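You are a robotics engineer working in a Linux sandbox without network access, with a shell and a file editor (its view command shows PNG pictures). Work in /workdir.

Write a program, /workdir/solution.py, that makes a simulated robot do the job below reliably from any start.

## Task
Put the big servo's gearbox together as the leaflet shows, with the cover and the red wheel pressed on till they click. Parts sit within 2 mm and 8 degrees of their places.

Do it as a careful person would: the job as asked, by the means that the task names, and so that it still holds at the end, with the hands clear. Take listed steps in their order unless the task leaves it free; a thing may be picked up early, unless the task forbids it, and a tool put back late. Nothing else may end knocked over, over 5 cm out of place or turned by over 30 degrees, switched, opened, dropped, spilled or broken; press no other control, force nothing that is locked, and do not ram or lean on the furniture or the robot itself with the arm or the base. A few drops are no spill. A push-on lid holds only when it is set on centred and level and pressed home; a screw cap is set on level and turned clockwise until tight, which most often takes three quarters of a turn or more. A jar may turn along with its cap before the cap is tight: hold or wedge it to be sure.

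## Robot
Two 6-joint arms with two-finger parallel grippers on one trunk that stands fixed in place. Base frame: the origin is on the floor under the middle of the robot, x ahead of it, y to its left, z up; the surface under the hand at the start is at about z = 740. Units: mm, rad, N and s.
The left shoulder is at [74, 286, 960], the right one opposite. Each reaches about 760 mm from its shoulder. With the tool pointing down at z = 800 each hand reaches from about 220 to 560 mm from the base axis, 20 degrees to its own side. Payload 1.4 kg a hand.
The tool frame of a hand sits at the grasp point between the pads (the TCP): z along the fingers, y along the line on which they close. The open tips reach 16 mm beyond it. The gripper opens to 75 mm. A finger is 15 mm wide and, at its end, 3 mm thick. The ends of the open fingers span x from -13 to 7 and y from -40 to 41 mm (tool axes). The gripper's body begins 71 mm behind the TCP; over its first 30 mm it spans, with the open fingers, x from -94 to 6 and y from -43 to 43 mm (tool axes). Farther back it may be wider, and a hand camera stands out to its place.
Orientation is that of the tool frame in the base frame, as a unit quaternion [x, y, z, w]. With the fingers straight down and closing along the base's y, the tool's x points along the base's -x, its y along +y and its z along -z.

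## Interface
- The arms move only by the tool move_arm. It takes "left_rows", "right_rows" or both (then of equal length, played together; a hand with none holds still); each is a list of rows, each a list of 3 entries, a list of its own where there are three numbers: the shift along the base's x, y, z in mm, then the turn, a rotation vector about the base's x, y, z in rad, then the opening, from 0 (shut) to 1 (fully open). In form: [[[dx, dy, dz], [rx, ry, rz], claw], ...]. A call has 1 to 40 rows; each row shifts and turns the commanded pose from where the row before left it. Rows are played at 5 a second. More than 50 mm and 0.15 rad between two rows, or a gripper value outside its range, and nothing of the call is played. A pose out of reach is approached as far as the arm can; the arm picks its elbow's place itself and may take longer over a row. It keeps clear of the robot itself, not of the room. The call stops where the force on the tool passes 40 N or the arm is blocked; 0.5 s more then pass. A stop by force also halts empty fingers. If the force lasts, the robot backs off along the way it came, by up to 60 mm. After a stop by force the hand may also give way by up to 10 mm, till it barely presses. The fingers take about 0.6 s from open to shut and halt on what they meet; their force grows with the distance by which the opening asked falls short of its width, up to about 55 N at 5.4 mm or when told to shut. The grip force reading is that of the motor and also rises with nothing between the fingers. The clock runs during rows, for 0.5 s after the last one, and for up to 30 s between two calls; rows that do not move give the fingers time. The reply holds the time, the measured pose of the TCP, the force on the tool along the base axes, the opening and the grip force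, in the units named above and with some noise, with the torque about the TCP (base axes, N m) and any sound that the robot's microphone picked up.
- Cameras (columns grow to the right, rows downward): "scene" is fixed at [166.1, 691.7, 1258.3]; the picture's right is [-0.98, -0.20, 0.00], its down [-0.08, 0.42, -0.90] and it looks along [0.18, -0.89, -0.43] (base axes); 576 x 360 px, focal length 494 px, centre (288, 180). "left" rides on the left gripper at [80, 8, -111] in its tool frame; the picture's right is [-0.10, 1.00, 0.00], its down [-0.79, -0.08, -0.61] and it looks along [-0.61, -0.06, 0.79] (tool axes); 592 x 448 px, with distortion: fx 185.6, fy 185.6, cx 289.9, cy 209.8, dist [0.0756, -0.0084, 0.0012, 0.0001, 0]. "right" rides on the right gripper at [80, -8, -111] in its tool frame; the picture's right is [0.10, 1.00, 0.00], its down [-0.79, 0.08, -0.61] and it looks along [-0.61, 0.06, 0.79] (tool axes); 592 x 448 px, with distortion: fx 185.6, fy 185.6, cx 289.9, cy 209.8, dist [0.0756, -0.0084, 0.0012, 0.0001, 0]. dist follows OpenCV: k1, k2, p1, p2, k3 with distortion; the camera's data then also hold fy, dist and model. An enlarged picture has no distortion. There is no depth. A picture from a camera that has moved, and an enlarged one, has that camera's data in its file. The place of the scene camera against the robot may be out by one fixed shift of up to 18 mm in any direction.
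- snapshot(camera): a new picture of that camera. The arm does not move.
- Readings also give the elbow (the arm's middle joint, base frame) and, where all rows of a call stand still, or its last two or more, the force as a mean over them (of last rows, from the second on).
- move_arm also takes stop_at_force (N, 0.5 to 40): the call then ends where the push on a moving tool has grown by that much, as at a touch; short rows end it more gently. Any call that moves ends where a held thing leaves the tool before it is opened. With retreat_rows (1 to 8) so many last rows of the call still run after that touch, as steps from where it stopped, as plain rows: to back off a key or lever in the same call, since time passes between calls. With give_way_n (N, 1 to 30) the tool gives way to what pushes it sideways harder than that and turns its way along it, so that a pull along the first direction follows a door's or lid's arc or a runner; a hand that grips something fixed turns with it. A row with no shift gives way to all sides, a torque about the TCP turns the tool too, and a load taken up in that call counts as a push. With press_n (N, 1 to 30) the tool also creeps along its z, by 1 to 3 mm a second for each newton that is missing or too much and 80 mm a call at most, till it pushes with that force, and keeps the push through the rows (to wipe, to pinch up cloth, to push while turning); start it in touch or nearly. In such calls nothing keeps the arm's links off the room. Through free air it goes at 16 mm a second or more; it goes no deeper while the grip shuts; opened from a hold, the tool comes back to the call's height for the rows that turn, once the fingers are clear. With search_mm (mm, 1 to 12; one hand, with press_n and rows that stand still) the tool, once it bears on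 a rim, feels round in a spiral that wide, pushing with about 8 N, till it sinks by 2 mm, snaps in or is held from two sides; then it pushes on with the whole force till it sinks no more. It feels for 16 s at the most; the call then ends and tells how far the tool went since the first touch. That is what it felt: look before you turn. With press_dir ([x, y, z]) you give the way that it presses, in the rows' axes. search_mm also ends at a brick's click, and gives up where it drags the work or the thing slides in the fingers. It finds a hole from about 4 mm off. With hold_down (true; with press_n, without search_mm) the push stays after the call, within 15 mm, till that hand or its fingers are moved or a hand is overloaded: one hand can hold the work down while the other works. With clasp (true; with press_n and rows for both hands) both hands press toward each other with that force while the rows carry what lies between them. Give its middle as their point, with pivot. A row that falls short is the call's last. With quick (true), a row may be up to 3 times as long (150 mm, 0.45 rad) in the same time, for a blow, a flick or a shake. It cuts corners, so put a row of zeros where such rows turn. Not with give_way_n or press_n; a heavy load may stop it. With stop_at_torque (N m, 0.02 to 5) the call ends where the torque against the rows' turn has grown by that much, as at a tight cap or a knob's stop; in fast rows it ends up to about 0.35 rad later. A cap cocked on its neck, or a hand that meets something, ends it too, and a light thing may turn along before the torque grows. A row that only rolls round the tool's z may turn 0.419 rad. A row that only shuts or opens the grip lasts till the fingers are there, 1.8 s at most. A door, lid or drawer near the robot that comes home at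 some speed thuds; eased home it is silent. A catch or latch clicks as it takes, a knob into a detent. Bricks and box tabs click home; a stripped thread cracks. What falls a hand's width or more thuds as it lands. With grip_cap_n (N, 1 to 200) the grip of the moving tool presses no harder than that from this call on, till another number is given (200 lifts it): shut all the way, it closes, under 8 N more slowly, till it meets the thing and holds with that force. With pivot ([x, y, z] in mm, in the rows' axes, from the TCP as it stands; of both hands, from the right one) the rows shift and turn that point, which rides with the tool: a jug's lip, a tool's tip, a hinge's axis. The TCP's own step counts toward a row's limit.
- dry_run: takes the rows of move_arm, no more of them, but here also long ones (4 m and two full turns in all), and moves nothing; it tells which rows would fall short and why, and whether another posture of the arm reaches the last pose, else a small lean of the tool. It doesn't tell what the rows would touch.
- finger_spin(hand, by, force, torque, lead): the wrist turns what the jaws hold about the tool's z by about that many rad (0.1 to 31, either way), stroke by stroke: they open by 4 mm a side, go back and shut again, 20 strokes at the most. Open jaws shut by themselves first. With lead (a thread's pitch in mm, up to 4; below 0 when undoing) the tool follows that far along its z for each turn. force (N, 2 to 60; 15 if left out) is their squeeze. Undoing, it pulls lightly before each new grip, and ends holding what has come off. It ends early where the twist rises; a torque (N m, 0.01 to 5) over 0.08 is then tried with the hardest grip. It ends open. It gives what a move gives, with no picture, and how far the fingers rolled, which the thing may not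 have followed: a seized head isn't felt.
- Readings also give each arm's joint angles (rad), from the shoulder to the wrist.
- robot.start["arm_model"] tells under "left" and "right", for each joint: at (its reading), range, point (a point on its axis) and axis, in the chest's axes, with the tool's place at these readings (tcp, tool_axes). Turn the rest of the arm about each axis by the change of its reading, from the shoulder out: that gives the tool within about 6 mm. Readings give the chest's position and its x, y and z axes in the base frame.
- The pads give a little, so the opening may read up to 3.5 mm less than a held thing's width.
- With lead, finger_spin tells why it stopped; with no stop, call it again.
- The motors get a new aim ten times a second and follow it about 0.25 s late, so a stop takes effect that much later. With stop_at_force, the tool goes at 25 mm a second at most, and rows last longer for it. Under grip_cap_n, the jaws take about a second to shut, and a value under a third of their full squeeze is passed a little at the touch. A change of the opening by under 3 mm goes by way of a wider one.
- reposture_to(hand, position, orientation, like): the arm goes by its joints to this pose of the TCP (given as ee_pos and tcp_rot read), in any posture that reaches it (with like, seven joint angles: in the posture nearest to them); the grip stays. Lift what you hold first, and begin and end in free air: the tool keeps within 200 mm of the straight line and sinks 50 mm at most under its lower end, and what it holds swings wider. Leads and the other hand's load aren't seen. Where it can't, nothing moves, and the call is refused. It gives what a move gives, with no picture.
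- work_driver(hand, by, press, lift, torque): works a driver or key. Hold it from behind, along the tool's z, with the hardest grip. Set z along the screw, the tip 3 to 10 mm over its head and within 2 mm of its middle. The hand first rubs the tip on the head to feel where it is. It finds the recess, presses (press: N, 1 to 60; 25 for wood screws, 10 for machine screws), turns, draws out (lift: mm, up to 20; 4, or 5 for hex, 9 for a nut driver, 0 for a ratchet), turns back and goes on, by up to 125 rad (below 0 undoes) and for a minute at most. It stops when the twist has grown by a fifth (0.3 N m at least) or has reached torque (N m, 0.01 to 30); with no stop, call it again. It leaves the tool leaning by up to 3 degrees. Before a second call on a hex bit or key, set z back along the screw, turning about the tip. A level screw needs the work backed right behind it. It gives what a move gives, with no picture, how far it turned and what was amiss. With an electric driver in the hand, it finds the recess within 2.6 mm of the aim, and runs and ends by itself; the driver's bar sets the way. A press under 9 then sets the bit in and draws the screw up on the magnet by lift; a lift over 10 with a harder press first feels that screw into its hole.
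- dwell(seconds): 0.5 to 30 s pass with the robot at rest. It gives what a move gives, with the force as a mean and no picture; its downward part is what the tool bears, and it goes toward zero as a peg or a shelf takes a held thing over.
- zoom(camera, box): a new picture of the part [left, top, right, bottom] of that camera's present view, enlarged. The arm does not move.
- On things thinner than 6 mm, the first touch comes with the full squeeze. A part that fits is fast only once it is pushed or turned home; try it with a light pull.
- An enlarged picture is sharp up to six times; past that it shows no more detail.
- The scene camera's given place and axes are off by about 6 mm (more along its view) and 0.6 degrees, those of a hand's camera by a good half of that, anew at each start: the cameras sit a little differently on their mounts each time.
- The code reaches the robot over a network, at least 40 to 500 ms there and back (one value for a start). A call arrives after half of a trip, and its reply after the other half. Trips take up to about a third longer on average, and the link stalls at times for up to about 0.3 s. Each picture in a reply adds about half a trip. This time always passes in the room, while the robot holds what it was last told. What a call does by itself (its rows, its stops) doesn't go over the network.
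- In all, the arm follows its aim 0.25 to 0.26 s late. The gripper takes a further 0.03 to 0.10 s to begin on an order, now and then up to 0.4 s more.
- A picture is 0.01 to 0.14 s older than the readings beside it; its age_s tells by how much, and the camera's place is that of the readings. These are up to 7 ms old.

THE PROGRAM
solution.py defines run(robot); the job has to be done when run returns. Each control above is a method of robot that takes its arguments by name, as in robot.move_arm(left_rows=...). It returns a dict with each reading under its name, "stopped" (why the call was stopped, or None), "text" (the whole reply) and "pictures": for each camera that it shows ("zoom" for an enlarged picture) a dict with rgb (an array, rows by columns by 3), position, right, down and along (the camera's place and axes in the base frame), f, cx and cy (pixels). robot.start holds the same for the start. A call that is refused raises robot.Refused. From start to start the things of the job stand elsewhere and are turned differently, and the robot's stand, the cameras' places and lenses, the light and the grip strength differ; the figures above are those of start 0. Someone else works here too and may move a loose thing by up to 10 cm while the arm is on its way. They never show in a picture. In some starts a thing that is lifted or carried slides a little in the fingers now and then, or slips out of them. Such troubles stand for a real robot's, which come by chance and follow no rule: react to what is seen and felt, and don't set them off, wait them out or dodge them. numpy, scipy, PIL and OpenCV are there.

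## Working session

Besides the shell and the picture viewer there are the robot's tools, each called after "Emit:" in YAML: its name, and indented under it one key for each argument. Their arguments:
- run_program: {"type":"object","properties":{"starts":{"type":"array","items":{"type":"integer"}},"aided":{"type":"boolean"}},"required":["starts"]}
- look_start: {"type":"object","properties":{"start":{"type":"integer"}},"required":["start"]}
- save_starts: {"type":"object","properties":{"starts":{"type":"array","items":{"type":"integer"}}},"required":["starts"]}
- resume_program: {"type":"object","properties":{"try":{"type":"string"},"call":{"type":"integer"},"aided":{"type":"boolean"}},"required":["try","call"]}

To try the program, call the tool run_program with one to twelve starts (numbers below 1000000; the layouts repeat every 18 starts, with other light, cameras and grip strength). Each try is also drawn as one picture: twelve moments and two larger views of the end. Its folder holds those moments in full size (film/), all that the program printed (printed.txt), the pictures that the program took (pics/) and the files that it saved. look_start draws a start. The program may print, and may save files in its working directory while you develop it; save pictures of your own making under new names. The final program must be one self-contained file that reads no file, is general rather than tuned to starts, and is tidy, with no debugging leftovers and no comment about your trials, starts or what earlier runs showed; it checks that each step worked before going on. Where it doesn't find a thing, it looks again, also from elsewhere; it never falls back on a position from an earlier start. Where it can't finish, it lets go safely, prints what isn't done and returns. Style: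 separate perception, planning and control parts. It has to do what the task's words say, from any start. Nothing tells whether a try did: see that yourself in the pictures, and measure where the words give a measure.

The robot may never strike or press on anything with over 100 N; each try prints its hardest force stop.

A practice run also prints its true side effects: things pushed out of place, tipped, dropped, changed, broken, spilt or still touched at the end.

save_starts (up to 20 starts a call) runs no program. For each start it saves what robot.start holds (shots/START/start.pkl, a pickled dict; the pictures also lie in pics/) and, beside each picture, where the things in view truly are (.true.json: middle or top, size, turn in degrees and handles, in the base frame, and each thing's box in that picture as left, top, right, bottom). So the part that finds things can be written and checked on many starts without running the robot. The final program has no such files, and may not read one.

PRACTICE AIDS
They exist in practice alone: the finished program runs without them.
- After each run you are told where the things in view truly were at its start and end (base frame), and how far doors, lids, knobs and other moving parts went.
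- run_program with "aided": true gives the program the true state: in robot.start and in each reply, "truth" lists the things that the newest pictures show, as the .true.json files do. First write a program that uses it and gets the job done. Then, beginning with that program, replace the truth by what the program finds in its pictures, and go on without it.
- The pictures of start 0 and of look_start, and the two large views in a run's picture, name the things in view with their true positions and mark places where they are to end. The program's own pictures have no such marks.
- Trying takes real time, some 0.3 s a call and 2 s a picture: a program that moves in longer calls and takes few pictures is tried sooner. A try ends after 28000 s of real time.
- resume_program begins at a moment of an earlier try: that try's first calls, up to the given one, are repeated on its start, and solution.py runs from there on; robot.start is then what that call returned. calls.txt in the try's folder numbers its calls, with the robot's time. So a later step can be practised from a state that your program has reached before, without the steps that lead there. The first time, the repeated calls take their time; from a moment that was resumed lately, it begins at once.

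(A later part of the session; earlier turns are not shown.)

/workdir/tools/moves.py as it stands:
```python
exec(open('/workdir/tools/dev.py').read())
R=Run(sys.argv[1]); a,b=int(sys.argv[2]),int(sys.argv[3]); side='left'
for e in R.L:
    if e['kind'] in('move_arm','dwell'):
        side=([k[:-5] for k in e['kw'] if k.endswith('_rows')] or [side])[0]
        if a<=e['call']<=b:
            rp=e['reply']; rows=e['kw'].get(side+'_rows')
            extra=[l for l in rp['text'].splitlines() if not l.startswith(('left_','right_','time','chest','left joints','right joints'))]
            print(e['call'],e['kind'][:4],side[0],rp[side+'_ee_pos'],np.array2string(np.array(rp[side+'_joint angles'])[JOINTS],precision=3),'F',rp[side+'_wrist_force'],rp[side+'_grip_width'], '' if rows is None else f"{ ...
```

```bash
cd /workdir && cp -r src /tmp/src_041 && grep -v " rel " runs/041_start41/trace.txt | cut -c1-190; echo; grep -h "PLAN\|SEATED" runs/041_start5[04]/trace.txt runs/041_start60/trace.txt | cut -c1-170; cat tools/brief.py
```

```text
#27 calibrated right [ -4.  -4.  14. -18.  14.   8.  -1.   1.  -2.   1.   3.   3.] [388. -30. 739.] 91 n 7
#48 calibrated left [ 4.  3.  4. 12. 67. 11.  0.  3. -1. 11. -1.  2.] [385. -26. 739.] 91 n 12
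#56 PLAN nylon gear at [228.  64.] yaw 0 tilt 0: right grip 10.9 cost 8.9 pitch 0.36 yaw 5->91 RELAY [292. -12.] 0
#61  at [223.2  59.8 739.4] in tool [-16.7   0.2  71.1] 0.64 1.00
#64  at [223.2  59.9 739.7] in tool [-9.3  0.7 36.3] 0.48 1.00
#67  at [223.7  59.5 739.6] in tool [-5.6 -0.5 23.7] 0.93
#71 nylon grip,go      F -1 held [  5.59   0.28 -23.28] [19.4 -1.3] w 7.9 0.79
   #74 stopped: stopped in row 1 (right hand): the held thing left the tool; the commanded pose is now the measured one
#80 PLAN nylon gear at [289. -12.] yaw 85 tilt 0: right grip 10.9 cost 0.0 pitch 0.0 yaw 51->41 
#86  at [291.9 -11.2 737.6] in tool [-6.4 -1.1 72.7] 0.60 1.00
#89  at [291.7 -10.9 738. ] in tool [-2.5 -1.6 34.6] 0.63 1.00
#92  at [292.  -11.3 738.1] in tool [-2.6 -1.4 21.9] 1.00
#96 nylon grip,go      F -2 held [  2.56   0.12 -21.75] [ 0.1 -0.5] w 7.7 0.83
#122 SEATED nylon gear True t 200 [-0.5 -0.2 -0.   0.   0.   0.4] 0.97 1.00
#122 PLAN output gear at [337.  84.] yaw 1 tilt 0: right grip 8.8 cost 0.3 pitch -0.12 yaw 54->39 
#127  at [335.9  90.  739.6] in tool [ 3.   5.5 79.9] 0.79 0.97
#130  at [334.9  90.8 740. ] in tool [ 2.5  2.3 43.1] 0.74 0.94
#133  at [334.9  90.7 739.9] in tool [ 1.1  0.8 31.3] 0.92
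#138  at [335.3  90.6 740.4] in tool [-0.  -0.6 29.7] 0.91
#142 outpu grip,go      F -2 held [  0.21   0.13 -29.83] [-5.9 -0.5] w 7.7 0.93
#169 SEATED output gear True t 263 [ 0.5 -0.5 -0.4 -0.1 -0.2 -3.3] 0.98 0.97
#177 PLAN cover at [236. -36.] yaw 97 tilt 0: right grip 70.0 cost 15.5 pitch 0.36 yaw 367->360 RELAY [ 346. -146.] 90
#182  at [229.9 -33.  737.6] in tool [-23.8   8.2  93.4] 0.96 1.00
#185  at [230.1 -33.1 737.6] in tool [-18.2   0.3  57.6] 0.95 0.94
#188  at [230.6 -33.6 738. ] in tool [-13.8  -0.3  45. ] 0.93
#191  at [231.3 -33.5 738.3] in tool [-10.7  -2.6  44.3] 0.93
#194  at [230.5 -33.8 738.7] in tool [-10.7   2.1  26.2] 0.88
#198 cover grip,go      F -1 held [ 10.55   0.61 -25.94] [20.  -1.3] w 69.4 0.89
#209 PLAN cover at [ 340. -144.] yaw 90 tilt 0: right grip 38.0 cost 0.8 pitch 0.0 yaw 90->91 
#214  at [ 341.1 -141.1  736.1] in tool [-4.7 -3.6 76.1] 1.00 1.00
#217  at [ 340.8 -140.7  736.3] in tool [-2.4  0.4 38.2] 0.99 0.99
#220  at [ 340.7 -140.4  736.3] in tool [-2.3  0.3 24.9] 0.98
#224 cover grip,go      F -2 held [  2.34   0.08 -24.52] [-0.5  0.1] w 37.3 0.99
   #236 text: heard: snap
#245 SEATED cover True t 402 [-0.2  0.1  0.   0.1  0.3 -0.5] 0.98 1.00
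#245 PLAN red wheel at [306. -82.] yaw 6 tilt 0: right grip 30.0 cost 0.3 pitch -0.12 yaw 22->39 
#250  at [305.4 -79.8 736.7] in tool [ 2.2 -0.2 71.9] 0.94 0.97
#253  at [305.5 -80.  736.9] in tool [-1.1 -1.6 32.7] 0.94 0.98
#256  at [305.4 -80.2 737. ] in tool [-3.5 -1.1 19.5] 0.95
#259  at [304.9 -79.1 737.5] in tool [-2.5  1.7 19.2] 0.96
#263 red w grip,go      F -2 held [  2.56  -0.07 -19.12] [-6.8  0.5] w 28.2 0.99
   #285 text: heard: snap
#293 SEATED red wheel True t 472 [ 0.1  0.2 -0.2  0.1 -0.2  0.1] 0.98 0.96
The gearbox is together.

#51 PLAN nylon gear at [ 431. -222.] yaw -0 tilt 0: right grip 10.9 cost 0.2 pitch 0.0 yaw 12->21 
#91 SEATED nylon gear True t 151 [-0.4  0.5  0.8  0.   0.1 -0.2] 0.97 1.00
#91 PLAN output gear at [ 405. -150.] yaw -0 tilt 0: right grip 8.8 cost 0.0 pitch 0.0 yaw 24->39 
#138 SEATED output gear True t 214 [ 0.4 -0.4 -1.2  0.6  0.3  0.1] 0.97 0.94
#138 PLAN cover at [ 264. -140.] yaw 106 tilt 0: left grip 38.0 cost 1.2 pitch -0.12 yaw 286->272 
#196 SEATED cover True t 302 [ 0.1 -0.   0.2 -0.  -0.5 -0.1] 0.94 1.00
#196 PLAN red wheel at [292. -51.] yaw 6 tilt 0: right grip 30.0 cost 0.1 pitch 0.0 yaw 87->39 
#246 SEATED red wheel True t 391 [ 0.1 -0.1 -0.4  0.3 -0.5  0.8] 1.00 0.95
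#66 PLAN nylon gear at [ 361. -248.] yaw 1 tilt 0: right grip 10.9 cost 0.0 pitch 0.0 yaw 10->41 
#106 SEATED nylon gear True t 185 [-0.6  0.3  0.7  0.  -0.   0.2] 0.96 1.00
#114 PLAN output gear at [248.  88.] yaw -9 tilt 0: left grip 8.8 cost 0.7 pitch -0.12 yaw -89->-47 
#153 SEATED output gear True t 261 [-0.1 -0.1 -0.3  0.4  0.3 -1.6] 0.88 0.90
#162 PLAN cover at [244. -34.] yaw -154 tilt 0: left grip 38.0 cost 9.7 pitch 0.18 yaw 26->315 RELAY [284.  78.] 135
#177 PLAN cover at [269.  39.] yaw -151 tilt 0: left grip 38.0 cost 3.6 pitch 0.0 yaw 29->269 
#225 SEATED cover True t 404 [ 0.1 -0.2  0.1 -0.  -0.3  0.1] 0.88 1.00
#225 PLAN red wheel at [ 454. -124.] yaw 0 tilt 0: right grip 30.0 cost 0.1 pitch 0.0 yaw 64->39 
#273 SEATED red wheel True t 487 [ 0.1 -0.3 -0.3  0.4 -0.6  0.7] 0.98 0.95
#49 PLAN nylon gear at [567.  50.] yaw -0 tilt 0: left grip 10.9 cost 4.7 pitch -0.36 yaw -26->-26 
#104 SEATED nylon gear True t 170 [-0.1  0.3 -0.1  0.   0.  -2.4] 0.92 0.96
#104 PLAN output gear at [370. -19.] yaw -1 tilt 0: left grip 8.8 cost 1.0 pitch -0.24 yaw -46->-28 
#154 SEATED output gear True t 236 [-0.2 -0.  -0.3  0.   0.1 -0.1] 0.86 0.96
#154 PLAN cover at [391.  84.] yaw -145 tilt 0: left grip 38.0 cost 1.8 pitch -0.12 yaw 35->272 
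#212 SEATED cover True t 321 [ 0.1  0.1  0.  -0.2 -0.3  0.5] 0.92 1.00
#220 PLAN red wheel at [532. -42.] yaw -0 tilt 0: right grip 30.0 cost 9.5 pitch -0.36 yaw 29->70 RELAY [280. -40.] 0
#249 PLAN red wheel at [276. -49.] yaw 51 tilt 0: left grip 30.0 cost 1.0 pitch -0.24 yaw -78->-28 
#296 SEATED red wheel True t 460 [-0.1 -0.2 -0.3  0.1 -0.1  0.2] 0.90 0.95
import sys,re,glob
for d in sorted(glob.glob(f'runs/{sys.argv[1]}*')):
    print('==',d); seq=[]
    def out():
        if seq: print('   ',' '.join(seq)); seq.clear()
    for l in open((glob.glob(d+'/trace.txt')+[d+'/printed.txt'])[0]):
        l=l.rstrip(); m=re.match(r'#(\d+) (nylon|outpu|cover|red w) (\S*) +rel \[([^\]]*)\]',l)
        if m:
            v=[float(x) for x in m[4].split()]; a=m[3][:1]+(str(m[3].count('creep')) if 'creep' in m[3] else ''); seq.append(f"{a}({v[0]:.1f},{v[1]:.1f},{v[2]:.0f})" if len(sys.argv)>2 else f"{a}{v[2]:.0f}")
        elif 'heard' in l: seq.append(l.split()[-1].upper())
        elif re.match(r'#\d+  at',l): seq.append('at' if len(sys.argv)<=2 else 'at'+re.search(r'tool (\[.*\])',l)[1])
        elif re.match(r'#\d+ \S+.*held',l): seq.append('held'+re.sub(r' +',' ',l.split('held')[1]))
        else: out(); print(re.sub(r' +',' ',l)[:170])
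    out()
```

Emit:
run_program:
  starts: [100,101,102,103,104,105,106,107,108,109,110,111]

```text
start 100: the program ran to its end; ended at 450 s after 291 calls; force stops 0; side effects: none; picture: runs/042_start100/film.png
truly, at the start (base frame, mm): nylon gear middle [410.0, 149.0, 746.0], turned -168.0 degrees; output gear middle [359.0, 121.0, 753.0], turned 119.0 degrees; gear cover middle [517.0, 8.0, 751.0], turned -118.0 degrees; servo wheel middle [367.0, -54.0, 745.0], turned -90.0 degrees; spinner nut middle [380.0, -265.0, 755.0], turned -90.0 degrees; new propeller middle [445.0, -200.0, 746.0], turned 0.0 degrees; cracked propeller middle [315.0, -340.0, 746.0], turned -90.0 degrees
truly, at the end (base frame, mm): nylon gear middle [485.0, 129.0, 798.0], turned -169.0 degrees; output gear middle [485.0, 110.0, 806.0], turned 124.0 degrees; gear cover middle [485.0, 120.0, 797.0], turned -90.0 degrees; servo wheel middle [485.0, 110.0, 818.0], turned -60.0 degrees; cracked propeller middle [315.0, -340.0, 746.0], turned -90.0 degrees; spinner nut middle [380.0, -265.0, 755.0], turned -90.0 degrees; scrap tray middle [435.0, -545.0, 752.0], turned -90.0 degrees; new propeller middle [445.0, -200.0, 746.0], turned 0.0 degrees; plywood rib middle [480.0, -709.0, 763.0], turned -90.0 degrees
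The gearbox is together.

start 101: the program ran to its end; ended at 387 s after 247 calls; force stops 0; side effects: none; picture: runs/042_start101/film.png
truly, at the start (base frame, mm): nylon gear middle [301.0, 34.0, 746.0], turned 161.0 degrees; output gear middle [365.0, -131.0, 753.0], turned 135.0 degrees; gear cover middle [399.0, -275.0, 751.0], turned 89.0 degrees; servo wheel middle [324.0, -272.0, 745.0], turned 118.0 degrees; new propeller middle [395.0, -400.0, 746.0], turned 0.0 degrees; spinner nut middle [330.0, -465.0, 755.0], turned -90.0 degrees; cracked propeller middle [265.0, -540.0, 746.0], turned -90.0 degrees; leaflet middle [673.0, -121.0, 873.0], turned -92.0 degrees
truly, at the end (base frame, mm): nylon gear middle [435.0, -71.0, 798.0], turned 136.0 degrees; output gear middle [435.0, -90.0, 806.0], turned 145.0 degrees; gear cover middle [435.0, -80.0, 797.0], turned -90.0 degrees; servo wheel middle [435.0, -90.0, 818.0], turned 150.0 degrees; spinner nut middle [330.0, -465.0, 755.0], turned -90.0 degrees; new propeller middle [395.0, -400.0, 746.0], turned 0.0 degrees; cracked propeller middle [265.0, -540.0, 746.0], turned -90.0 degrees; scrap tray middle [385.0, -745.0, 752.0], turned -90.0 degrees
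the output gear is not where it was
The gearbox is together.

start 102: the program ran to its end; ended at 342 s after 232 calls; force stops 0; side effects: none; picture: runs/042_start102/film.png
truly, at the start (base frame, mm): nylon gear middle [418.0, -94.0, 746.0], turned -107.0 degrees; output gear middle [497.0, -119.0, 753.0], turned 36.0 degrees; gear cover middle [517.0, 16.0, 751.0], turned -72.0 degrees; servo wheel middle [319.0, 40.0, 745.0], turned 172.0 degrees; new propeller middle [395.0, -300.0, 746.0], turned 0.0 degrees; spinner nut middle [330.0, -365.0, 755.0], turned -90.0 degrees; cracked propeller middle [265.0, -440.0, 746.0], turned -90.0 degrees; leaflet middle [680.0, 38.0, 873.0], turned -89.0 degrees
truly, at the end (base frame, mm): nylon gear middle [435.0, 29.0, 798.0], turned -99.0 degrees; gear cover middle [435.0, 20.0, 797.0], turned -90.0 degrees; servo wheel middle [435.0, 10.0, 818.0], turned -180.0 degrees; cracked propeller middle [265.0, -440.0, 746.0], turned -90.0 degrees; spinner nut middle [330.0, -365.0, 755.0], turned -90.0 degrees; new propeller middle [395.0, -300.0, 746.0], turned 0.0 degrees; scrap tray middle [385.0, -645.0, 752.0], turned -90.0 degrees
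The gearbox is together.

start 103: the program ran to its end; ended at 589 s after 359 calls; force stops 0; side effects: none; picture: runs/042_start103/film.png
truly, at the start (base frame, mm): nylon gear middle [312.0, -20.0, 746.0], turned -38.0 degrees; output gear middle [510.0, -96.0, 753.0], turned -163.0 degrees; gear cover middle [320.0, -167.0, 751.0], turned 76.0 degrees; servo wheel middle [432.0, -252.0, 745.0], turned 0.0 degrees; new propeller middle [395.0, -400.0, 746.0], turned 0.0 degrees; spinner nut middle [330.0, -465.0, 755.0], turned -90.0 degrees; cracked propeller middle [265.0, -540.0, 746.0], turned -90.0 degrees; leaflet middle [665.0, -82.0, 873.0], turned -92.0 degrees
truly, at the end (base frame, mm): nylon gear middle [435.0, -71.0, 798.0], turned -37.0 degrees; output gear middle [435.0, -90.0, 806.0], turned -55.0 degrees; gear cover middle [435.0, -80.0, 797.0], turned -90.0 degrees; servo wheel middle [435.0, -90.0, 818.0], turned 30.0 degrees; spinner nut middle [330.0, -465.0, 755.0], turned -90.0 degrees; new propeller middle [395.0, -400.0, 746.0], turned 0.0 degrees; cracked propeller middle [265.0, -540.0, 746.0], turned -90.0 degrees; scrap tray middle [385.0, -745.0, 752.0], turned -90.0 degrees
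The gearbox is together.

start 104: the program ran to its end; ended at 542 s after 308 calls; force stops 0; side effects: none; picture: runs/042_start104/film.png
truly, at the start (base frame, mm): nylon gear middle [417.0, -235.0, 746.0], turned 67.0 degrees; output gear middle [392.0, -162.0, 753.0], turned 38.0 degrees; gear cover middle [253.0, -147.0, 751.0], turned -76.0 degrees; servo wheel middle [283.0, -59.0, 745.0], turned 134.0 degrees; new propeller middle [345.0, -350.0, 746.0], turned 0.0 degrees; spinner nut middle [280.0, -415.0, 755.0], turned -90.0 degrees; cracked propeller middle [215.0, -490.0, 746.0], turned -90.0 degrees; leaflet middle [632.0, -47.0, 873.0], turned -99.0 degrees; leaflet middle [634.0, -520.0, 873.0], turned -90.0 degrees
truly, at the end (base frame, mm): nylon gear middle [385.0, -21.0, 798.0], turned 114.0 degrees; output gear middle [385.0, -40.0, 806.0], turned 51.0 degrees; gear cover middle [385.0, -30.0, 797.0], turned -90.0 degrees; servo wheel middle [385.0, -40.0, 818.0], turned 60.0 degrees; spinner nut middle [280.0, -415.0, 755.0], turned -90.0 degrees; cracked propeller middle [215.0, -490.0, 746.0], turned -90.0 degrees; new propeller middle [345.0, -350.0, 746.0], turned 0.0 degrees; scrap tray middle [335.0, -695.0, 752.0], turned -90.0 degrees; leaflet middle [634.0, -520.0, 873.0], turned -90.0 degrees
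the nylon gear is not where it was
The gearbox is together.

start 105: the program ran to its end; ended at 353 s after 244 calls; force stops 0; side effects: none; picture: runs/042_start105/film.png
truly, at the start (base frame, mm): nylon gear middle [485.0, -117.0, 746.0], turned 80.0 degrees; output gear middle [317.0, 16.0, 753.0], turned 39.0 degrees; gear cover middle [353.0, -211.0, 751.0], turned 102.0 degrees; servo wheel middle [346.0, 141.0, 745.0], turned 170.0 degrees; new propeller middle [345.0, -350.0, 746.0], turned 0.0 degrees; spinner nut middle [280.0, -415.0, 755.0], turned -90.0 degrees; leaflet middle [661.0, -60.0, 873.0], turned -78.0 degrees; cracked propeller middle [215.0, -490.0, 746.0], turned -90.0 degrees
truly, at the end (base frame, mm): output gear middle [385.0, -40.0, 806.0], turned 30.0 degrees; gear cover middle [385.0, -30.0, 797.0], turned -90.0 degrees; servo wheel middle [385.0, -40.0, 818.0], turned 150.0 degrees; spinner nut middle [280.0, -415.0, 755.0], turned -90.0 degrees; new propeller middle [345.0, -350.0, 746.0], turned 0.0 degrees; cracked propeller middle [215.0, -490.0, 746.0], turned -90.0 degrees; scrap tray middle [335.0, -695.0, 752.0], turned -90.0 degrees; leaflet middle [634.0, -520.0, 873.0], turned -90.0 degrees
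The gearbox is together.

start 106: the program ran to its end; ended at 358 s after 238 calls; force stops 0; side effects: none; picture: runs/042_start106/film.png
truly, at the start (base frame, mm): nylon gear middle [366.0, 12.0, 746.0], turned -93.0 degrees; output gear middle [310.0, 209.0, 753.0], turned 90.0 degrees; gear cover middle [277.0, -41.0, 751.0], turned 111.0 degrees; servo wheel middle [432.0, 42.0, 745.0], turned -154.0 degrees; cracked propeller middle [215.0, -340.0, 746.0], turned -90.0 degrees; scrap tray middle [335.0, -545.0, 752.0], turned -90.0 degrees; spinner nut middle [280.0, -265.0, 755.0], turned -90.0 degrees; new propeller middle [345.0, -200.0, 746.0], turned 0.0 degrees; plywood rib middle [380.0, -709.0, 763.0], turned -90.0 degrees; leaflet middle [634.0, -370.0, 873.0], turned -90.0 degrees; plywood rib middle [380.0, -735.0, 763.0], turned -90.0 degrees; leaflet middle [640.0, 107.0, 873.0], turned -88.0 degrees; end rib middle [380.0, -761.0, 763.0], turned -90.0 degrees; plywood rib middle [380.0, -787.0, 763.0], turned -90.0 degrees
truly, at the end (base frame, mm): nylon gear middle [385.0, 129.0, 798.0], turned -78.0 degrees; output gear middle [385.0, 110.0, 806.0], turned 75.0 degrees; gear cover middle [385.0, 120.0, 797.0], turned -90.0 degrees; servo wheel middle [385.0, 110.0, 818.0], turned -150.0 degrees; cracked propeller middle [215.0, -340.0, 746.0], turned -90.0 degrees; spinner nut middle [280.0, -265.0, 755.0], turned -90.0 degrees; scrap tray middle [335.0, -545.0, 752.0], turned -90.0 degrees; new propeller middle [345.0, -200.0, 746.0], turned 0.0 degrees; plywood rib middle [380.0, -709.0, 763.0], turned -90.0 degrees; leaflet middle [634.0, -370.0, 873.0], turned -90.0 degrees; plywood rib middle [380.0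, -735.0, 763.0], turned -90.0 degrees; end rib middle [380.0, -761.0, 763.0], turned -90.0 degrees
The gearbox is together.

start 107: the program ran to its end; ended at 372 s after 257 calls; force stops 0; side effects: none; picture: runs/042_start107/film.png
truly, at the start (base frame, mm): nylon gear middle [452.0, -143.0, 746.0], turned -71.0 degrees; output gear middle [412.0, 13.0, 753.0], turned 61.0 degrees; gear cover middle [424.0, 156.0, 751.0], turned 20.0 degrees; servo wheel middle [347.0, 79.0, 745.0], turned 65.0 degrees; new propeller middle [445.0, -350.0, 746.0], turned 0.0 degrees; spinner nut middle [380.0, -415.0, 755.0], turned -90.0 degrees
truly, at the end (base frame, mm): nylon gear middle [485.0, -21.0, 798.0], turned -69.0 degrees; output gear middle [485.0, -40.0, 806.0], turned 50.0 degrees; gear cover middle [485.0, -30.0, 797.0], turned -90.0 degrees; servo wheel middle [485.0, -40.0, 818.0], turned 30.0 degrees; cracked propeller middle [315.0, -490.0, 746.0], turned -90.0 degrees; spinner nut middle [380.0, -415.0, 755.0], turned -90.0 degrees; new propeller middle [445.0, -350.0, 746.0], turned 0.0 degrees; scrap tray middle [435.0, -695.0, 752.0], turned -90.0 degrees
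the nylon gear is not where it was
The gearbox is together.

start 108: the program ran to its end; ended at 455 s after 270 calls; force stops 0; side effects: none; picture: runs/042_start108/film.png
truly, at the start (base frame, mm): nylon gear middle [367.0, -243.0, 746.0], turned -35.0 degrees; output gear middle [247.0, 86.0, 753.0], turned -67.0 degrees; gear cover middle [244.0, -28.0, 751.0], turned 28.0 degrees; servo wheel middle [459.0, -116.0, 745.0], turned -132.0 degrees; new propeller middle [345.0, -350.0, 746.0], turned 0.0 degrees; spinner nut middle [280.0, -415.0, 755.0], turned -90.0 degrees; cracked propeller middle [215.0, -490.0, 746.0], turned -90.0 degrees; leaflet middle [659.0, -6.0, 873.0], turned -103.0 degrees
truly, at the end (base frame, mm): nylon gear middle [385.0, -21.0, 798.0], turned -2.0 degrees; output gear middle [385.0, -40.0, 806.0], turned -115.0 degrees; gear cover middle [385.0, -30.0, 797.0], turned -90.0 degrees; servo wheel middle [385.0, -40.0, 818.0], turned -149.0 degrees; spinner nut middle [280.0, -415.0, 755.0], turned -90.0 degrees; new propeller middle [345.0, -350.0, 746.0], turned 0.0 degrees; cracked propeller middle [215.0, -490.0, 746.0], turned -90.0 degrees; scrap tray middle [335.0, -695.0, 752.0], turned -90.0 degrees; leaflet middle [634.0, -520.0, 873.0], turned -90.0 degrees
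The gearbox is together.

start 109: the program ran to its end; ended at 730 s after 418 calls; force stops 0; side effects: none; picture: runs/042_start109/film.png
truly, at the start (base frame, mm): nylon gear middle [364.0, 137.0, 746.0], turned -130.0 degrees; output gear middle [253.0, 131.0, 753.0], turned -154.0 degrees; gear cover middle [343.0, -61.0, 751.0], turned 88.0 degrees; servo wheel middle [475.0, -87.0, 745.0], turned 116.0 degrees; new propeller middle [395.0, -250.0, 746.0], turned 0.0 degrees; spinner nut middle [330.0, -315.0, 755.0], turned -90.0 degrees; cracked propeller middle [265.0, -390.0, 746.0], turned -90.0 degrees; leaflet middle [654.0, 98.0, 873.0], turned -87.0 degrees
truly, at the end (base frame, mm): nylon gear middle [435.0, 79.0, 798.0], turned -133.0 degrees; output gear middle [435.0, 60.0, 806.0], turned -105.0 degrees; gear cover middle [435.0, 70.0, 797.0], turned -90.0 degrees; servo wheel middle [435.0, 60.0, 818.0], turned 120.0 degrees; cracked propeller middle [265.0, -390.0, 746.0], turned -90.0 degrees; spinner nut middle [330.0, -315.0, 755.0], turned -90.0 degrees; new propeller middle [395.0, -250.0, 746.0], turned 0.0 degrees; scrap tray middle [385.0, -595.0, 752.0], turned -90.0 degrees; leaflet middle [684.0, -420.0, 873.0], turned -90.0 degrees
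the nylon gear is not seen in the hand
the nylon gear is not seen in the hand
The gearbox is together.

start 110: the program ran to its end; ended at 459 s after 286 calls; force stops 0; side effects: none; picture: runs/042_start110/film.png
truly, at the start (base frame, mm): nylon gear middle [449.0, -1.0, 746.0], turned -82.0 degrees; output gear middle [427.0, -132.0, 753.0], turned 44.0 degrees; gear cover middle [286.0, -46.0, 751.0], turned -3.0 degrees; servo wheel middle [277.0, 43.0, 745.0], turned -145.0 degrees; new propeller middle [345.0, -350.0, 746.0], turned 0.0 degrees; spinner nut middle [280.0, -415.0, 755.0], turned -90.0 degrees; leaflet middle [608.0, -29.0, 873.0], turned -97.0 degrees; cracked propeller middle [215.0, -490.0, 746.0], turned -90.0 degrees
truly, at the end (base frame, mm): nylon gear middle [385.0, -21.0, 798.0], turned -37.0 degrees; output gear middle [385.0, -40.0, 806.0], turned 37.0 degrees; gear cover middle [385.0, -30.0, 797.0], turned -90.0 degrees; servo wheel middle [385.0, -40.0, 818.0], turned -180.0 degrees; spinner nut middle [280.0, -415.0, 755.0], turned -90.0 degrees; new propeller middle [345.0, -350.0, 746.0], turned 0.0 degrees; cracked propeller middle [215.0, -490.0, 746.0], turned -90.0 degrees; scrap tray middle [335.0, -695.0, 752.0], turned -90.0 degrees; leaflet middle [634.0, -520.0, 873.0], turned -90.0 degrees
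the cover is not where it was
The gearbox is together.

start 111: the program ran to its end; ended at 363 s after 246 calls; force stops 0; side effects: none; picture: runs/042_start111/film.png
truly, at the start (base frame, mm): nylon gear middle [463.0, 45.0, 746.0], turned -131.0 degrees; output gear middle [487.0, 230.0, 753.0], turned 122.0 degrees; gear cover middle [284.0, -7.0, 751.0], turned 2.0 degrees; servo wheel middle [249.0, -81.0, 745.0], turned 23.0 degrees; new propeller middle [345.0, -300.0, 746.0], turned 0.0 degrees; leaflet middle [650.0, 46.0, 873.0], turned -85.0 degrees; spinner nut middle [280.0, -365.0, 755.0], turned -90.0 degrees
truly, at the end (base frame, mm): nylon gear middle [385.0, 29.0, 798.0], turned -141.0 degrees; output gear middle [385.0, 10.0, 806.0], turned 90.0 degrees; gear cover middle [385.0, 20.0, 797.0], turned -90.0 degrees; servo wheel middle [385.0, 10.0, 818.0], turned 60.0 degrees; spinner nut middle [280.0, -365.0, 755.0], turned -90.0 degrees; cracked propeller middle [215.0, -440.0, 746.0], turned -90.0 degrees; new propeller middle [345.0, -300.0, 746.0], turned 0.0 degrees; scrap tray middle [335.0, -645.0, 752.0], turned -90.0 degrees; leaflet middle [634.0, -470.0, 873.0], turned -90.0 degrees
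The gearbox is together.
```

```bash
cd /workdir; for s in 103 104 109; do python3 tools/brief.py 042_start$s | grep -v calibrated | cut -c1-420; done
```

```text
== runs/042_start103
#53 PLAN nylon gear at [312. -22.] yaw -2 tilt 0: right grip 10.9 cost 0.1 pitch 0.0 yaw 48->51
    at at at at at held [ 1.45 0.04 -22.15] [-0.1 -0.3] w 7.9 0.80 g96 g78 g66 c166 e57 e51
#103 SEATED nylon gear True t 162 [-0.5 -0. 0.2 -0.1 0. -0.1] 0.97 0.99
#103 PLAN output gear at [510. -98.] yaw 0 tilt 0: right grip 8.8 cost 0.8 pitch 0.0 yaw -76->29
    at at at held [ 2.35 0.09 -29.55] [-0.6 -0.3] w 7.6 0.93 g93 g80 g65 c968 c268 c168 e56 e51
#154 SEATED output gear True t 239 [ 0.1 -0.1 -0.6 0.5 0.1 0.3] 0.97 0.97
#162 PLAN cover at [ 321. -168.] yaw -104 tilt 0: right grip 38.0 cost 9.6 pitch -0.24 yaw 76->135 RELAY [280. -38.] -45
    at at at at held [ -2.2 0.04 -24.14] [-14. -0.1] w 37.0 0.95
#197 PLAN cover at [278. -42.] yaw -46 tilt 0: right grip 38.0 cost 1.3 pitch 0.0 yaw -46->90
    at at at held [ 2.81 0.16 -23.72] [-1.2 -0.7] w 37.5 0.96 g97 g80 g69 c269 e54 e53 w53 e53 w53 e53 w53 e53 w53 e53 w53 e53 g75 g70 c170 e60 e60 g77 g69 c370 e53 e53 w47 SNAP
#285 SEATED cover True t 468 [-0.1 0.1 -0. 0. 0.4 -0.2] 0.95 1.00
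#285 PLAN red wheel at [ 431. -252.] yaw -1 tilt 0: right grip 30.0 cost 0.0 pitch 0.0 yaw 7->29
    at at at at at held [ 1.8 0.03 -19.74] [0.1 0.4] w 28.1 0.83 g113 g96 g87 c288 c489 c389 c389 c189 g99 g89 c390 c390 e73 SNAP
#357 SEATED red wheel True t 582 [ 0.1 0.1 -0.2 0.2 -0.4 -0. ] 0.99 0.95
The gearbox is together.
== runs/042_start104
#52 PLAN nylon gear at [ 431. -221.] yaw -0 tilt 0: right grip 10.9 cost 0.2 pitch 0.0 yaw 12->61
the nylon gear is not where it was
#63 PLAN nylon gear at [ 338. -251.] yaw -0 tilt 0: right grip 10.9 cost 0.2 pitch 0.0 yaw 10->61
    at at at held [ 4.1 -0.01 -21.69] [-0.2 -0.1] w 7.9 0.72 g98 g81 g69 c369 e55 e51
#103 SEATED nylon gear True t 186 [-0.7 0.3 0.7 -0.1 -0.1 0.2] 0.93 1.00
#103 PLAN output gear at [ 405. -149.] yaw 0 tilt 0: right grip 8.8 cost 0.0 pitch 0.0 yaw 24->39
    at at at held [ 1.73 0.14 -29.87] [-0.4 -0.4] w 7.6 0.80 g94 g77 g67 e54 e51
#139 SEATED output gear True t 245 [ 0.4 -0.2 -1. 0.7 0.4 -0. ] 0.97 0.91
#139 PLAN cover at [ 264. -140.] yaw 107 tilt 0: left grip 38.0 cost 1.3 pitch -0.12 yaw 287->272
    at at at at held [ 1.09 -0.01 -23.25] [-7.3 -0.1] w 37.4 0.92 g94 g79 g67 c666 e53 e53 w50 e46 SNAP
#196 SEATED cover True t 336 [ 0.2 -0.1 0.2 0. -0.5 0.2] 0.95 1.00
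#196 PLAN red wheel at [291. -51.] yaw 7 tilt 0: right grip 30.0 cost 0.1 pitch 0.0 yaw 87->39
    at at at held [ 4.71 0.1 -20.37] [ 0.8 -0. ] w 28.6 0.79 g114 g98 g87 c988 c688 e76 e76 w69
#265 SEATED red wheel False t 465 [ 10.1 -0. -71.9 -0.2 -0.2 4.8] 0.90 0.91 0.94
#265 PLAN red wheel at [389. -49.] yaw 98 tilt 0: right grip 30.0 cost 5.1 pitch -0.24 yaw 57->19
    at at at at held [ 1.17 0.07 -21.14] [-13.8 -0.5] w 28.6 0.96 g111 g96 g86 c386 e75 SNAP e72
#306 SEATED red wheel True t 535 [ 0.1 -0.2 -0.2 0.6 0.1 -0.2] 0.99 0.96
The gearbox is together.
== runs/042_start109
#52 PLAN nylon gear at [365. 130.] yaw -1 tilt 0: left grip 10.9 cost 0.1 pitch 0.0 yaw -29->-32
    at at at at held [ 2.54 -0.03 -21.39] [-0.2 -0.1] w 7.8 0.66 g99 g77 g69 c369 c269 e64 e64
the nylon gear is not seen in the hand
#111 PLAN nylon gear at [359. 129.] yaw 2 tilt 0: left grip 10.9 cost 0.1 pitch 0.0 yaw -50->-52
    at at at at held [ 0.38 -0.18 -21.87] [-0.5 0.5] w 7.6 0.74 g100 g82 g69
the nylon gear is not seen in the hand
#161 PLAN nylon gear at [356. 127.] yaw 3 tilt 0: left grip 10.9 cost 0.1 pitch 0.0 yaw -10->-12
    at at at held [ 3.3 -0. -21.31] [-0.1 0.5] w 8.3 0.68 g97 g76 g70 c370 c171 e64 e64 g74 g71 c271 e56 e52
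#215 SEATED nylon gear True t 386 [0. 0.5 0.7 0. 0.1 0.4] 0.87 0.99
#215 PLAN output gear at [254. 127.] yaw -10 tilt 0: left grip 8.8 cost 0.4 pitch -0.12 yaw -82->-34
    at at at at held [ 0.12 -0.53 -34.08] [-6.9 1.2] w 7.4 0.83 g94 g79 g66 c666 c166 e55 e52
#265 SEATED output gear True t 462 [-0.2 -0.5 -0.6 0. -0.1 -0.7] 0.79 0.92
#273 PLAN cover at [338. -79.] yaw -94 tilt 0: right grip 38.0 cost 8.5 pitch 0.0 yaw 86->315 RELAY [280. 24.] 135
    at at at held [ 2.3 0.18 -24.82] [-0.6 -0.3] w 37.2 0.99
#299 PLAN cover at [277. 22.] yaw 136 tilt 0: left grip 38.0 cost 0.5 pitch 0.0 yaw 316->268
    at at at at at held [ 2.36 -0.23 -24.36] [-0.9 0.6] w 37.3 0.94 g96 g80 g69 c269 c269 e54 e53 w53 e53 w49 e47 SNAP
#361 SEATED cover True t 637 [-0.1 0. -0.1 0. -0.3 0.1] 0.88 1.00
#361 PLAN red wheel at [ 468. -110.] yaw 0 tilt 0: right grip 30.0 cost 2.0 pitch -0.24 yaw 25->43
    at at at at held [ 0. -0.1 -20.35] [-13.7 1. ] w 28.3 0.98 g117 g94 g88 c589 e73 SNAP
#416 SEATED red wheel True t 723 [-0. 0.1 -0. 0.4 -0.2 -0.1] 0.99 0.96
The gearbox is together.
```

```bash
cd /workdir && awk -F'[# ]' '{n=($2==""?$5:$2)} n+0>=205 && n+0<=290' runs/042_start104/trace.txt | cut -c1-200; python3 tools/moves.py 042_start104 243 256 | cut -c1-220; echo; sed -n 4,30p runs/042_start109/trace.txt | cut -c1-200; cat tools/ov.py
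```

```text
#206  at [289.5 -46.4 736.4] in tool [-3.1  1.7 32.9] 0.96 0.73
#209  at [290.  -46.4 736.5] in tool [-4.   0.6 20. ] 0.74
#213 red w grip,go      F -2 held [  4.71   0.1  -20.37] [ 0.8 -0. ] w 28.6 0.79
#217 red w go           rel [  2.93   0.03 114.08] tilt [0.8 1.6] yaw -119.7 F -1 held [  4.66   0.13 -20.4 ] [ 0.8 -0. ] w 28.6 0.93 0.98
#220 red w go           rel [ 1.53  0.44 98.03] tilt [0.8 1.5] yaw -119.7 F 1 held [  4.64   0.11 -20.41] [ 0.8 -0. ] w 28.6 0.94 0.97
#223 red w go           rel [ 1.56 -0.18 87.34] tilt [0.5 0.8] yaw -119.8 F 1 held [  4.64   0.12 -20.41] [ 0.8 -0. ] w 28.6 0.94 0.96
#233 red w creep,creep,creep,creep,creep,creep,creep,creep,creep rel [ 1.23 -3.4  88.02] tilt [1.3 1. ] yaw -119.7 F -1 held [  4.65   0.1  -20.41] [ 0.8 -0. ] w 28.6 0.97 0.96
#240 red w creep,creep,creep,creep,creep,creep rel [ 2.1  -2.46 88.26] tilt [0.9 1.1] yaw -119.7 F -0 held [  4.64   0.11 -20.41] [ 0.8 -0. ] w 28.6 0.96 0.97
#242 red w ease         rel [-0.47  0.78 76.33] tilt [ 0.3 -0.6] yaw -119.6 F 2 held [  4.65   0.11 -20.39] [ 0.8 -0. ] w 28.6 0.88 0.98
#244 red w ease         rel [-0.53  0.86 76.25] tilt [ 0.3 -0.6] yaw -119.4 F 5 held [  4.65   0.12 -20.39] [ 0.8 -0. ] w 28.6 0.83 0.98
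#246 red w wiggle       rel [-15.75   4.8   69.1 ] tilt [ 0.7 -4.1] yaw -119.7 F 1 held [  4.68   0.08 -20.36] [ 0.8 -0.1] w 28.6 0.70 0.99
#265 SEATED red wheel False t 465 [ 10.1  -0.  -71.9  -0.2  -0.2   4.8] 0.90 0.91 0.94
#265 PLAN red wheel at [389. -49.] yaw 98 tilt 0: right grip 30.0 cost 5.1 pitch -0.24 yaw 57->19 
#268  at [387.3 -47.4 806.2] in tool [ 9.3 -0.3 67.6] 0.91 0.96
#271  at [386.8 -46.9 806. ] in tool [ 3.  -0.3 34. ] 0.93 0.95
#274  at [386.8 -46.4 806.1] in tool [-0.2 -0.4 21.9] 0.94
#276  at [387.2 -46.3 806.3] in tool [-1.  -0.6 20.8] 0.94
#280 red w grip,go      F -2 held [  1.17   0.07 -21.14] [-13.8  -0.5] w 28.6 0.96
#284 red w go           rel [  0.61   0.24 111.28] tilt [ 1.4 -0.5] yaw -30.1 F -0 held [  1.17   0.07 -21.16] [-13.8  -0.5] w 28.6 0.95 0.98
#287 red w go           rel [ 1.17  0.02 95.94] tilt [ 1.5 -0.6] yaw -30.2 F 1 held [  1.16   0.07 -21.17] [-13.8  -0.5] w 28.6 0.96 0.97
#290 red w go           rel [ 0.27  0.64 86.16] tilt [ 1.  -0.5] yaw -29.9 F 1 held [  1.15   0.07 -21.17] [-13.8  -0.5] w 28.6 0.98 0.97
243 move r [385.9, -49.0, 838.2] [ 0.675  0.901  1.11   1.21   1.613 -0.01 ] F [-1.0, -0.1, 4.8] 28.6 [ 1.3  1.  -8.3] 2
245 move r [381.5, -60.9, 832.5] [ 0.67   0.916  1.119  1.237  1.641 -0.007] F [-1.0, -0.2, 0.9] 28.6 [-1.7 -1.2  4.2] 18
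247 move r [380.8, -60.7, 828.5] [ 0.67   0.925  1.121  1.232  1.639 -0.009] F [-0.5, -2.3, 8.7] 28.3 [ -0.7   1.1 -22. ] 4
248 move r [380.6, -60.7, 828.0] [ 0.67   0.925  1.122  1.23   1.639 -0.007] F [-0.8, -2.2, 15.5] 28.3 [ -1.5   0.1 -19.2] 4
249 move r [380.5, -61.2, 827.7] [ 0.67   0.925  1.124  1.23   1.639 -0.009] F [-1.1, -2.4, 20.3] 28.3 [ -1.3  -0.3 -10.9] 4
250 move r [380.2, -61.2, 827.5] [ 0.67   0.925  1.126  1.229  1.639 -0.007] F [1.5, -0.5, 23.1] 28.3 [-1.1 -0.5 -8.1] 4
251 move r [380.3, -61.1, 827.3] [ 0.67   0.927  1.122  1.23   1.639 -0.007] F [-0.5, -3.6, 25.9] 28.3 [-1.3 -0.5 -8.1] 4
252 move r [380.4, -60.9, 829.0] [ 0.67   0.923  1.122  1.232  1.639 -0.009] F [1.1, -0.9, 4.1] 28.3 [ 6.3  0.9 65.6] 4
253 move r [380.4, -60.9, 829.0] [ 0.67   0.923  1.122  1.232  1.639 -0.009] F [1.9, -0.4, 3.5] 28.6 [0. 0. 0.] 2
254 move r [380.4, -60.9, 829.0] [ 0.67   0.923  1.122  1.232  1.639 -0.009] F [3.1, -0.9, 2.9] 29.0 [0. 0. 0.] 2
255 move r [380.4, -60.9, 829.0] [ 0.67   0.923  1.122  1.232  1.639 -0.009] F [1.9, -0.2, 3.3] 28.9 [0. 0. 0.] 2
256 move r [380.9, -57.5, 828.6] [ 0.67   0.922  1.124  1.222  1.625 -0.009] F [2.5, 1.7, -0.6] 38.9 [ 2.9  1.8 19. ] 5

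#61  at [363.5 127.8 737.7] in tool [-5.3  0.4 73.7] 0.65 1.00
#64  at [363.3 127.7 737.4] in tool [-4.3 -1.3 35.5] 0.57 0.98
#67  at [363.3 127.4 737.2] in tool [-5.4 -1.2 22.2] 0.92
#70  at [363.5 127.9 737.9] in tool [-2.7  0.6 21.7] 0.91
#74 nylon grip,go      F -2 held [  2.54  -0.03 -21.39] [-0.2 -0.1] w 7.8 0.66
#77 nylon go           rel [ 1.94  0.18 98.82] tilt [-0.1 -0.7] yaw -88.5 F -1 held [  0.96   0.33 -19.69] [-2.1  0.4] w 7.8 0.51 0.63 0.92
#81 nylon go           rel [ 2.58  1.41 76.9 ] tilt [ 1.2 -0.4] yaw -90.5 F -0 held [  0.98   0.32 -19.68] [-2.1  0.4] w 7.8 0.58 0.56 0.91
#84 nylon go           rel [ 0.19 -0.87 68.65] tilt [ 1.4 -0.6] yaw -89.7 F 0 held [  0.98   0.31 -19.67] [-2.1  0.4] w 7.8 0.59 0.61 0.90
#88 nylon creep,creep,creep rel [-2.71 -1.22 68.55] tilt [ 1.4 -1.4] yaw -89.8 F -0 held [  0.99   0.31 -19.67] [-2.1  0.4] w 7.8 0.60 0.59 0.89
#91 nylon creep,creep  rel [-1.3  -2.37 68.74] tilt [ 1.7 -0.9] yaw -89.8 F -0 held [  0.99   0.3  -19.66] [-2.1  0.4] w 7.8 0.60 0.59 0.90
#93 nylon ease         rel [-0.54 -1.06 64.3 ] tilt [ 1.1 -0.5] yaw -89.7 F 4 held [  0.99   0.31 -19.67] [-2.1  0.4] w 7.8 0.63 0.64 0.88
#95 nylon ease         rel [-0.51 -1.08 64.15] tilt [ 1.1 -0.6] yaw -89.8 F 6 held [  0.99   0.31 -19.66] [-2.1  0.4] w 7.8 0.60 0.61 0.88
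the nylon gear is not seen in the hand
#111 PLAN nylon gear at [359. 129.] yaw 2 tilt 0: left grip 10.9 cost 0.1 pitch 0.0 yaw -50->-52 
#116  at [359.1 126.4 737.8] in tool [-7.7 -4.5 72.9] 0.66 1.00
#119  at [358.9 125.4 737.6] in tool [-5.7 -0.7 34.8] 0.56 0.97
#122  at [359.2 125.7 737.4] in tool [-4.2 -0.2 23.2] 0.90
#127  at [359.6 126.6 738.1] in tool [-0.4  0.7 21.9] 0.94
#131 nylon grip,go      F -2 held [  0.38  -0.18 -21.87] [-0.5  0.5] w 7.6 0.74
#135 nylon go           rel [  3.26  -2.45 100.02] tilt [ 1.5 -0.2] yaw -88.2 F -1 held [ -1.34   0.38 -19.79] [-1.9  0.1] w 7.6 0.43 0.57 0.92
#138 nylon go           rel [ 2.33 -2.32 82.05] tilt [ 1.9 -0.9] yaw -90.2 F 1 held [ -1.31   0.37 -19.78] [-1.9  0.1] w 7.6 0.57 0.56 0.88
#141 nylon go           rel [ 1.87 -1.18 69.37] tilt [ 1.5 -0.7] yaw -89.7 F 1 held [ -1.34   0.36 -19.79] [-1.9  0.1] w 7.6 0.56 0.57 0.90
the nylon gear is not seen in the hand
#161 PLAN nylon gear at [356. 127.] yaw 3 tilt 0: left grip 10.9 cost 0.1 pitch 0.0 yaw -10->-12 
#166  at [358.7 129.7 737.6] in tool [-6.4  3.2 74.1] 0.72 1.00
#169  at [358.7 129.7 737.4] in tool [-4.  -0.4 36.6] 0.63 0.99
#172  at [358.7 129.1 737.4] in tool [-3.9 -0.5 22.4] 0.94
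exec(open('/workdir/tools/dev.py').read())
R=Run(sys.argv[1]); cols=int(sys.argv[2]); sc=float(sys.argv[3])
calls=[int(c) for c in sys.argv[4:]] or list(R.files)
tile([R.overlay(c,sc) for c in calls],cols)
```

```bash
cd /workdir && for r in 029 031 038 041 042; do python3 tools/brief.py $r | grep -A1 "PLAN red" | grep held | sed 's/.*w 2[0-9.]* //' | sed 's/ c[0-9]*//g' ; done | cut -c1-150; python3 tools/ov.py 042_start109 3 1 74 77 84 135 141 131
```

```text
0.99 g118 g100 g87 e77 SNAP e71
0.99 g98 g99 g93 e76 SNAP e72
0.99 g116 g101 g87 SNAP e72
0.83 g115 g97 g88 e77 e77 w72 SNAP
0.72 g114 g97 g87 e76 e71 SNAP
0.71 g114 g95 g87 e74 SNAP
0.99 g113 g97 g85 e77 e72 SNAP
0.74 g115 g98 g88 e74 SNAP
0.78 g111 g99 g87 e76 e76 w72 SNAP
0.97 g113 g96 g87 e77 e77 w74 SNAP
0.91 g115 g97 g88 e74 SNAP
0.98 g116 g99 g87 e77 e77 w73 SNAP
0.89 g115 g98 g87 e76 e72 SNAP
0.98 g115 g98 g87 e77 e77 w74 SNAP
0.99 g116 g88 g88 e74 SNAP
1.00 g104 g95 g89 e74 SNAP
1.00 g115 g95 g90 e75 SNAP
0.99 g115 g98 g87 e76 e72 SNAP
0.81 g116 g96 g88 e76 e77 w73 SNAP
0.83 g111 g97 g86 e76 e76 SNAP w71
0.89
1.00 g113 g98 g88 e74 SNAP
0.98 g102 g94 g89 e77 SNAP e72
0.82 g116 g99 g90 e75 e72 SNAP
0.99 g113 g94 g88 e77 SNAP e71
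0.83 g113 g96 g87 g99 g89 e73 SNAP
0.79 g114 g98 g87 e76 e76 w69
0.96 g111 g96 g86 e75 SNAP e72
0.98 g116 g97 g90 e77 e77 SNAP w71
0.80 g112 g98 g86 e77 e76 w73 SNAP
0.99 g115 g98 g88 e73 SNAP
0.87 g113 g99 g83 e77 e77 SNAP w71
0.98 g117 g94 g88 e73 SNAP
0.85 g116 g96 g87 e76 SNAP e71
0.76 g114 g94 g85 e77 e76 SNAP w71
```

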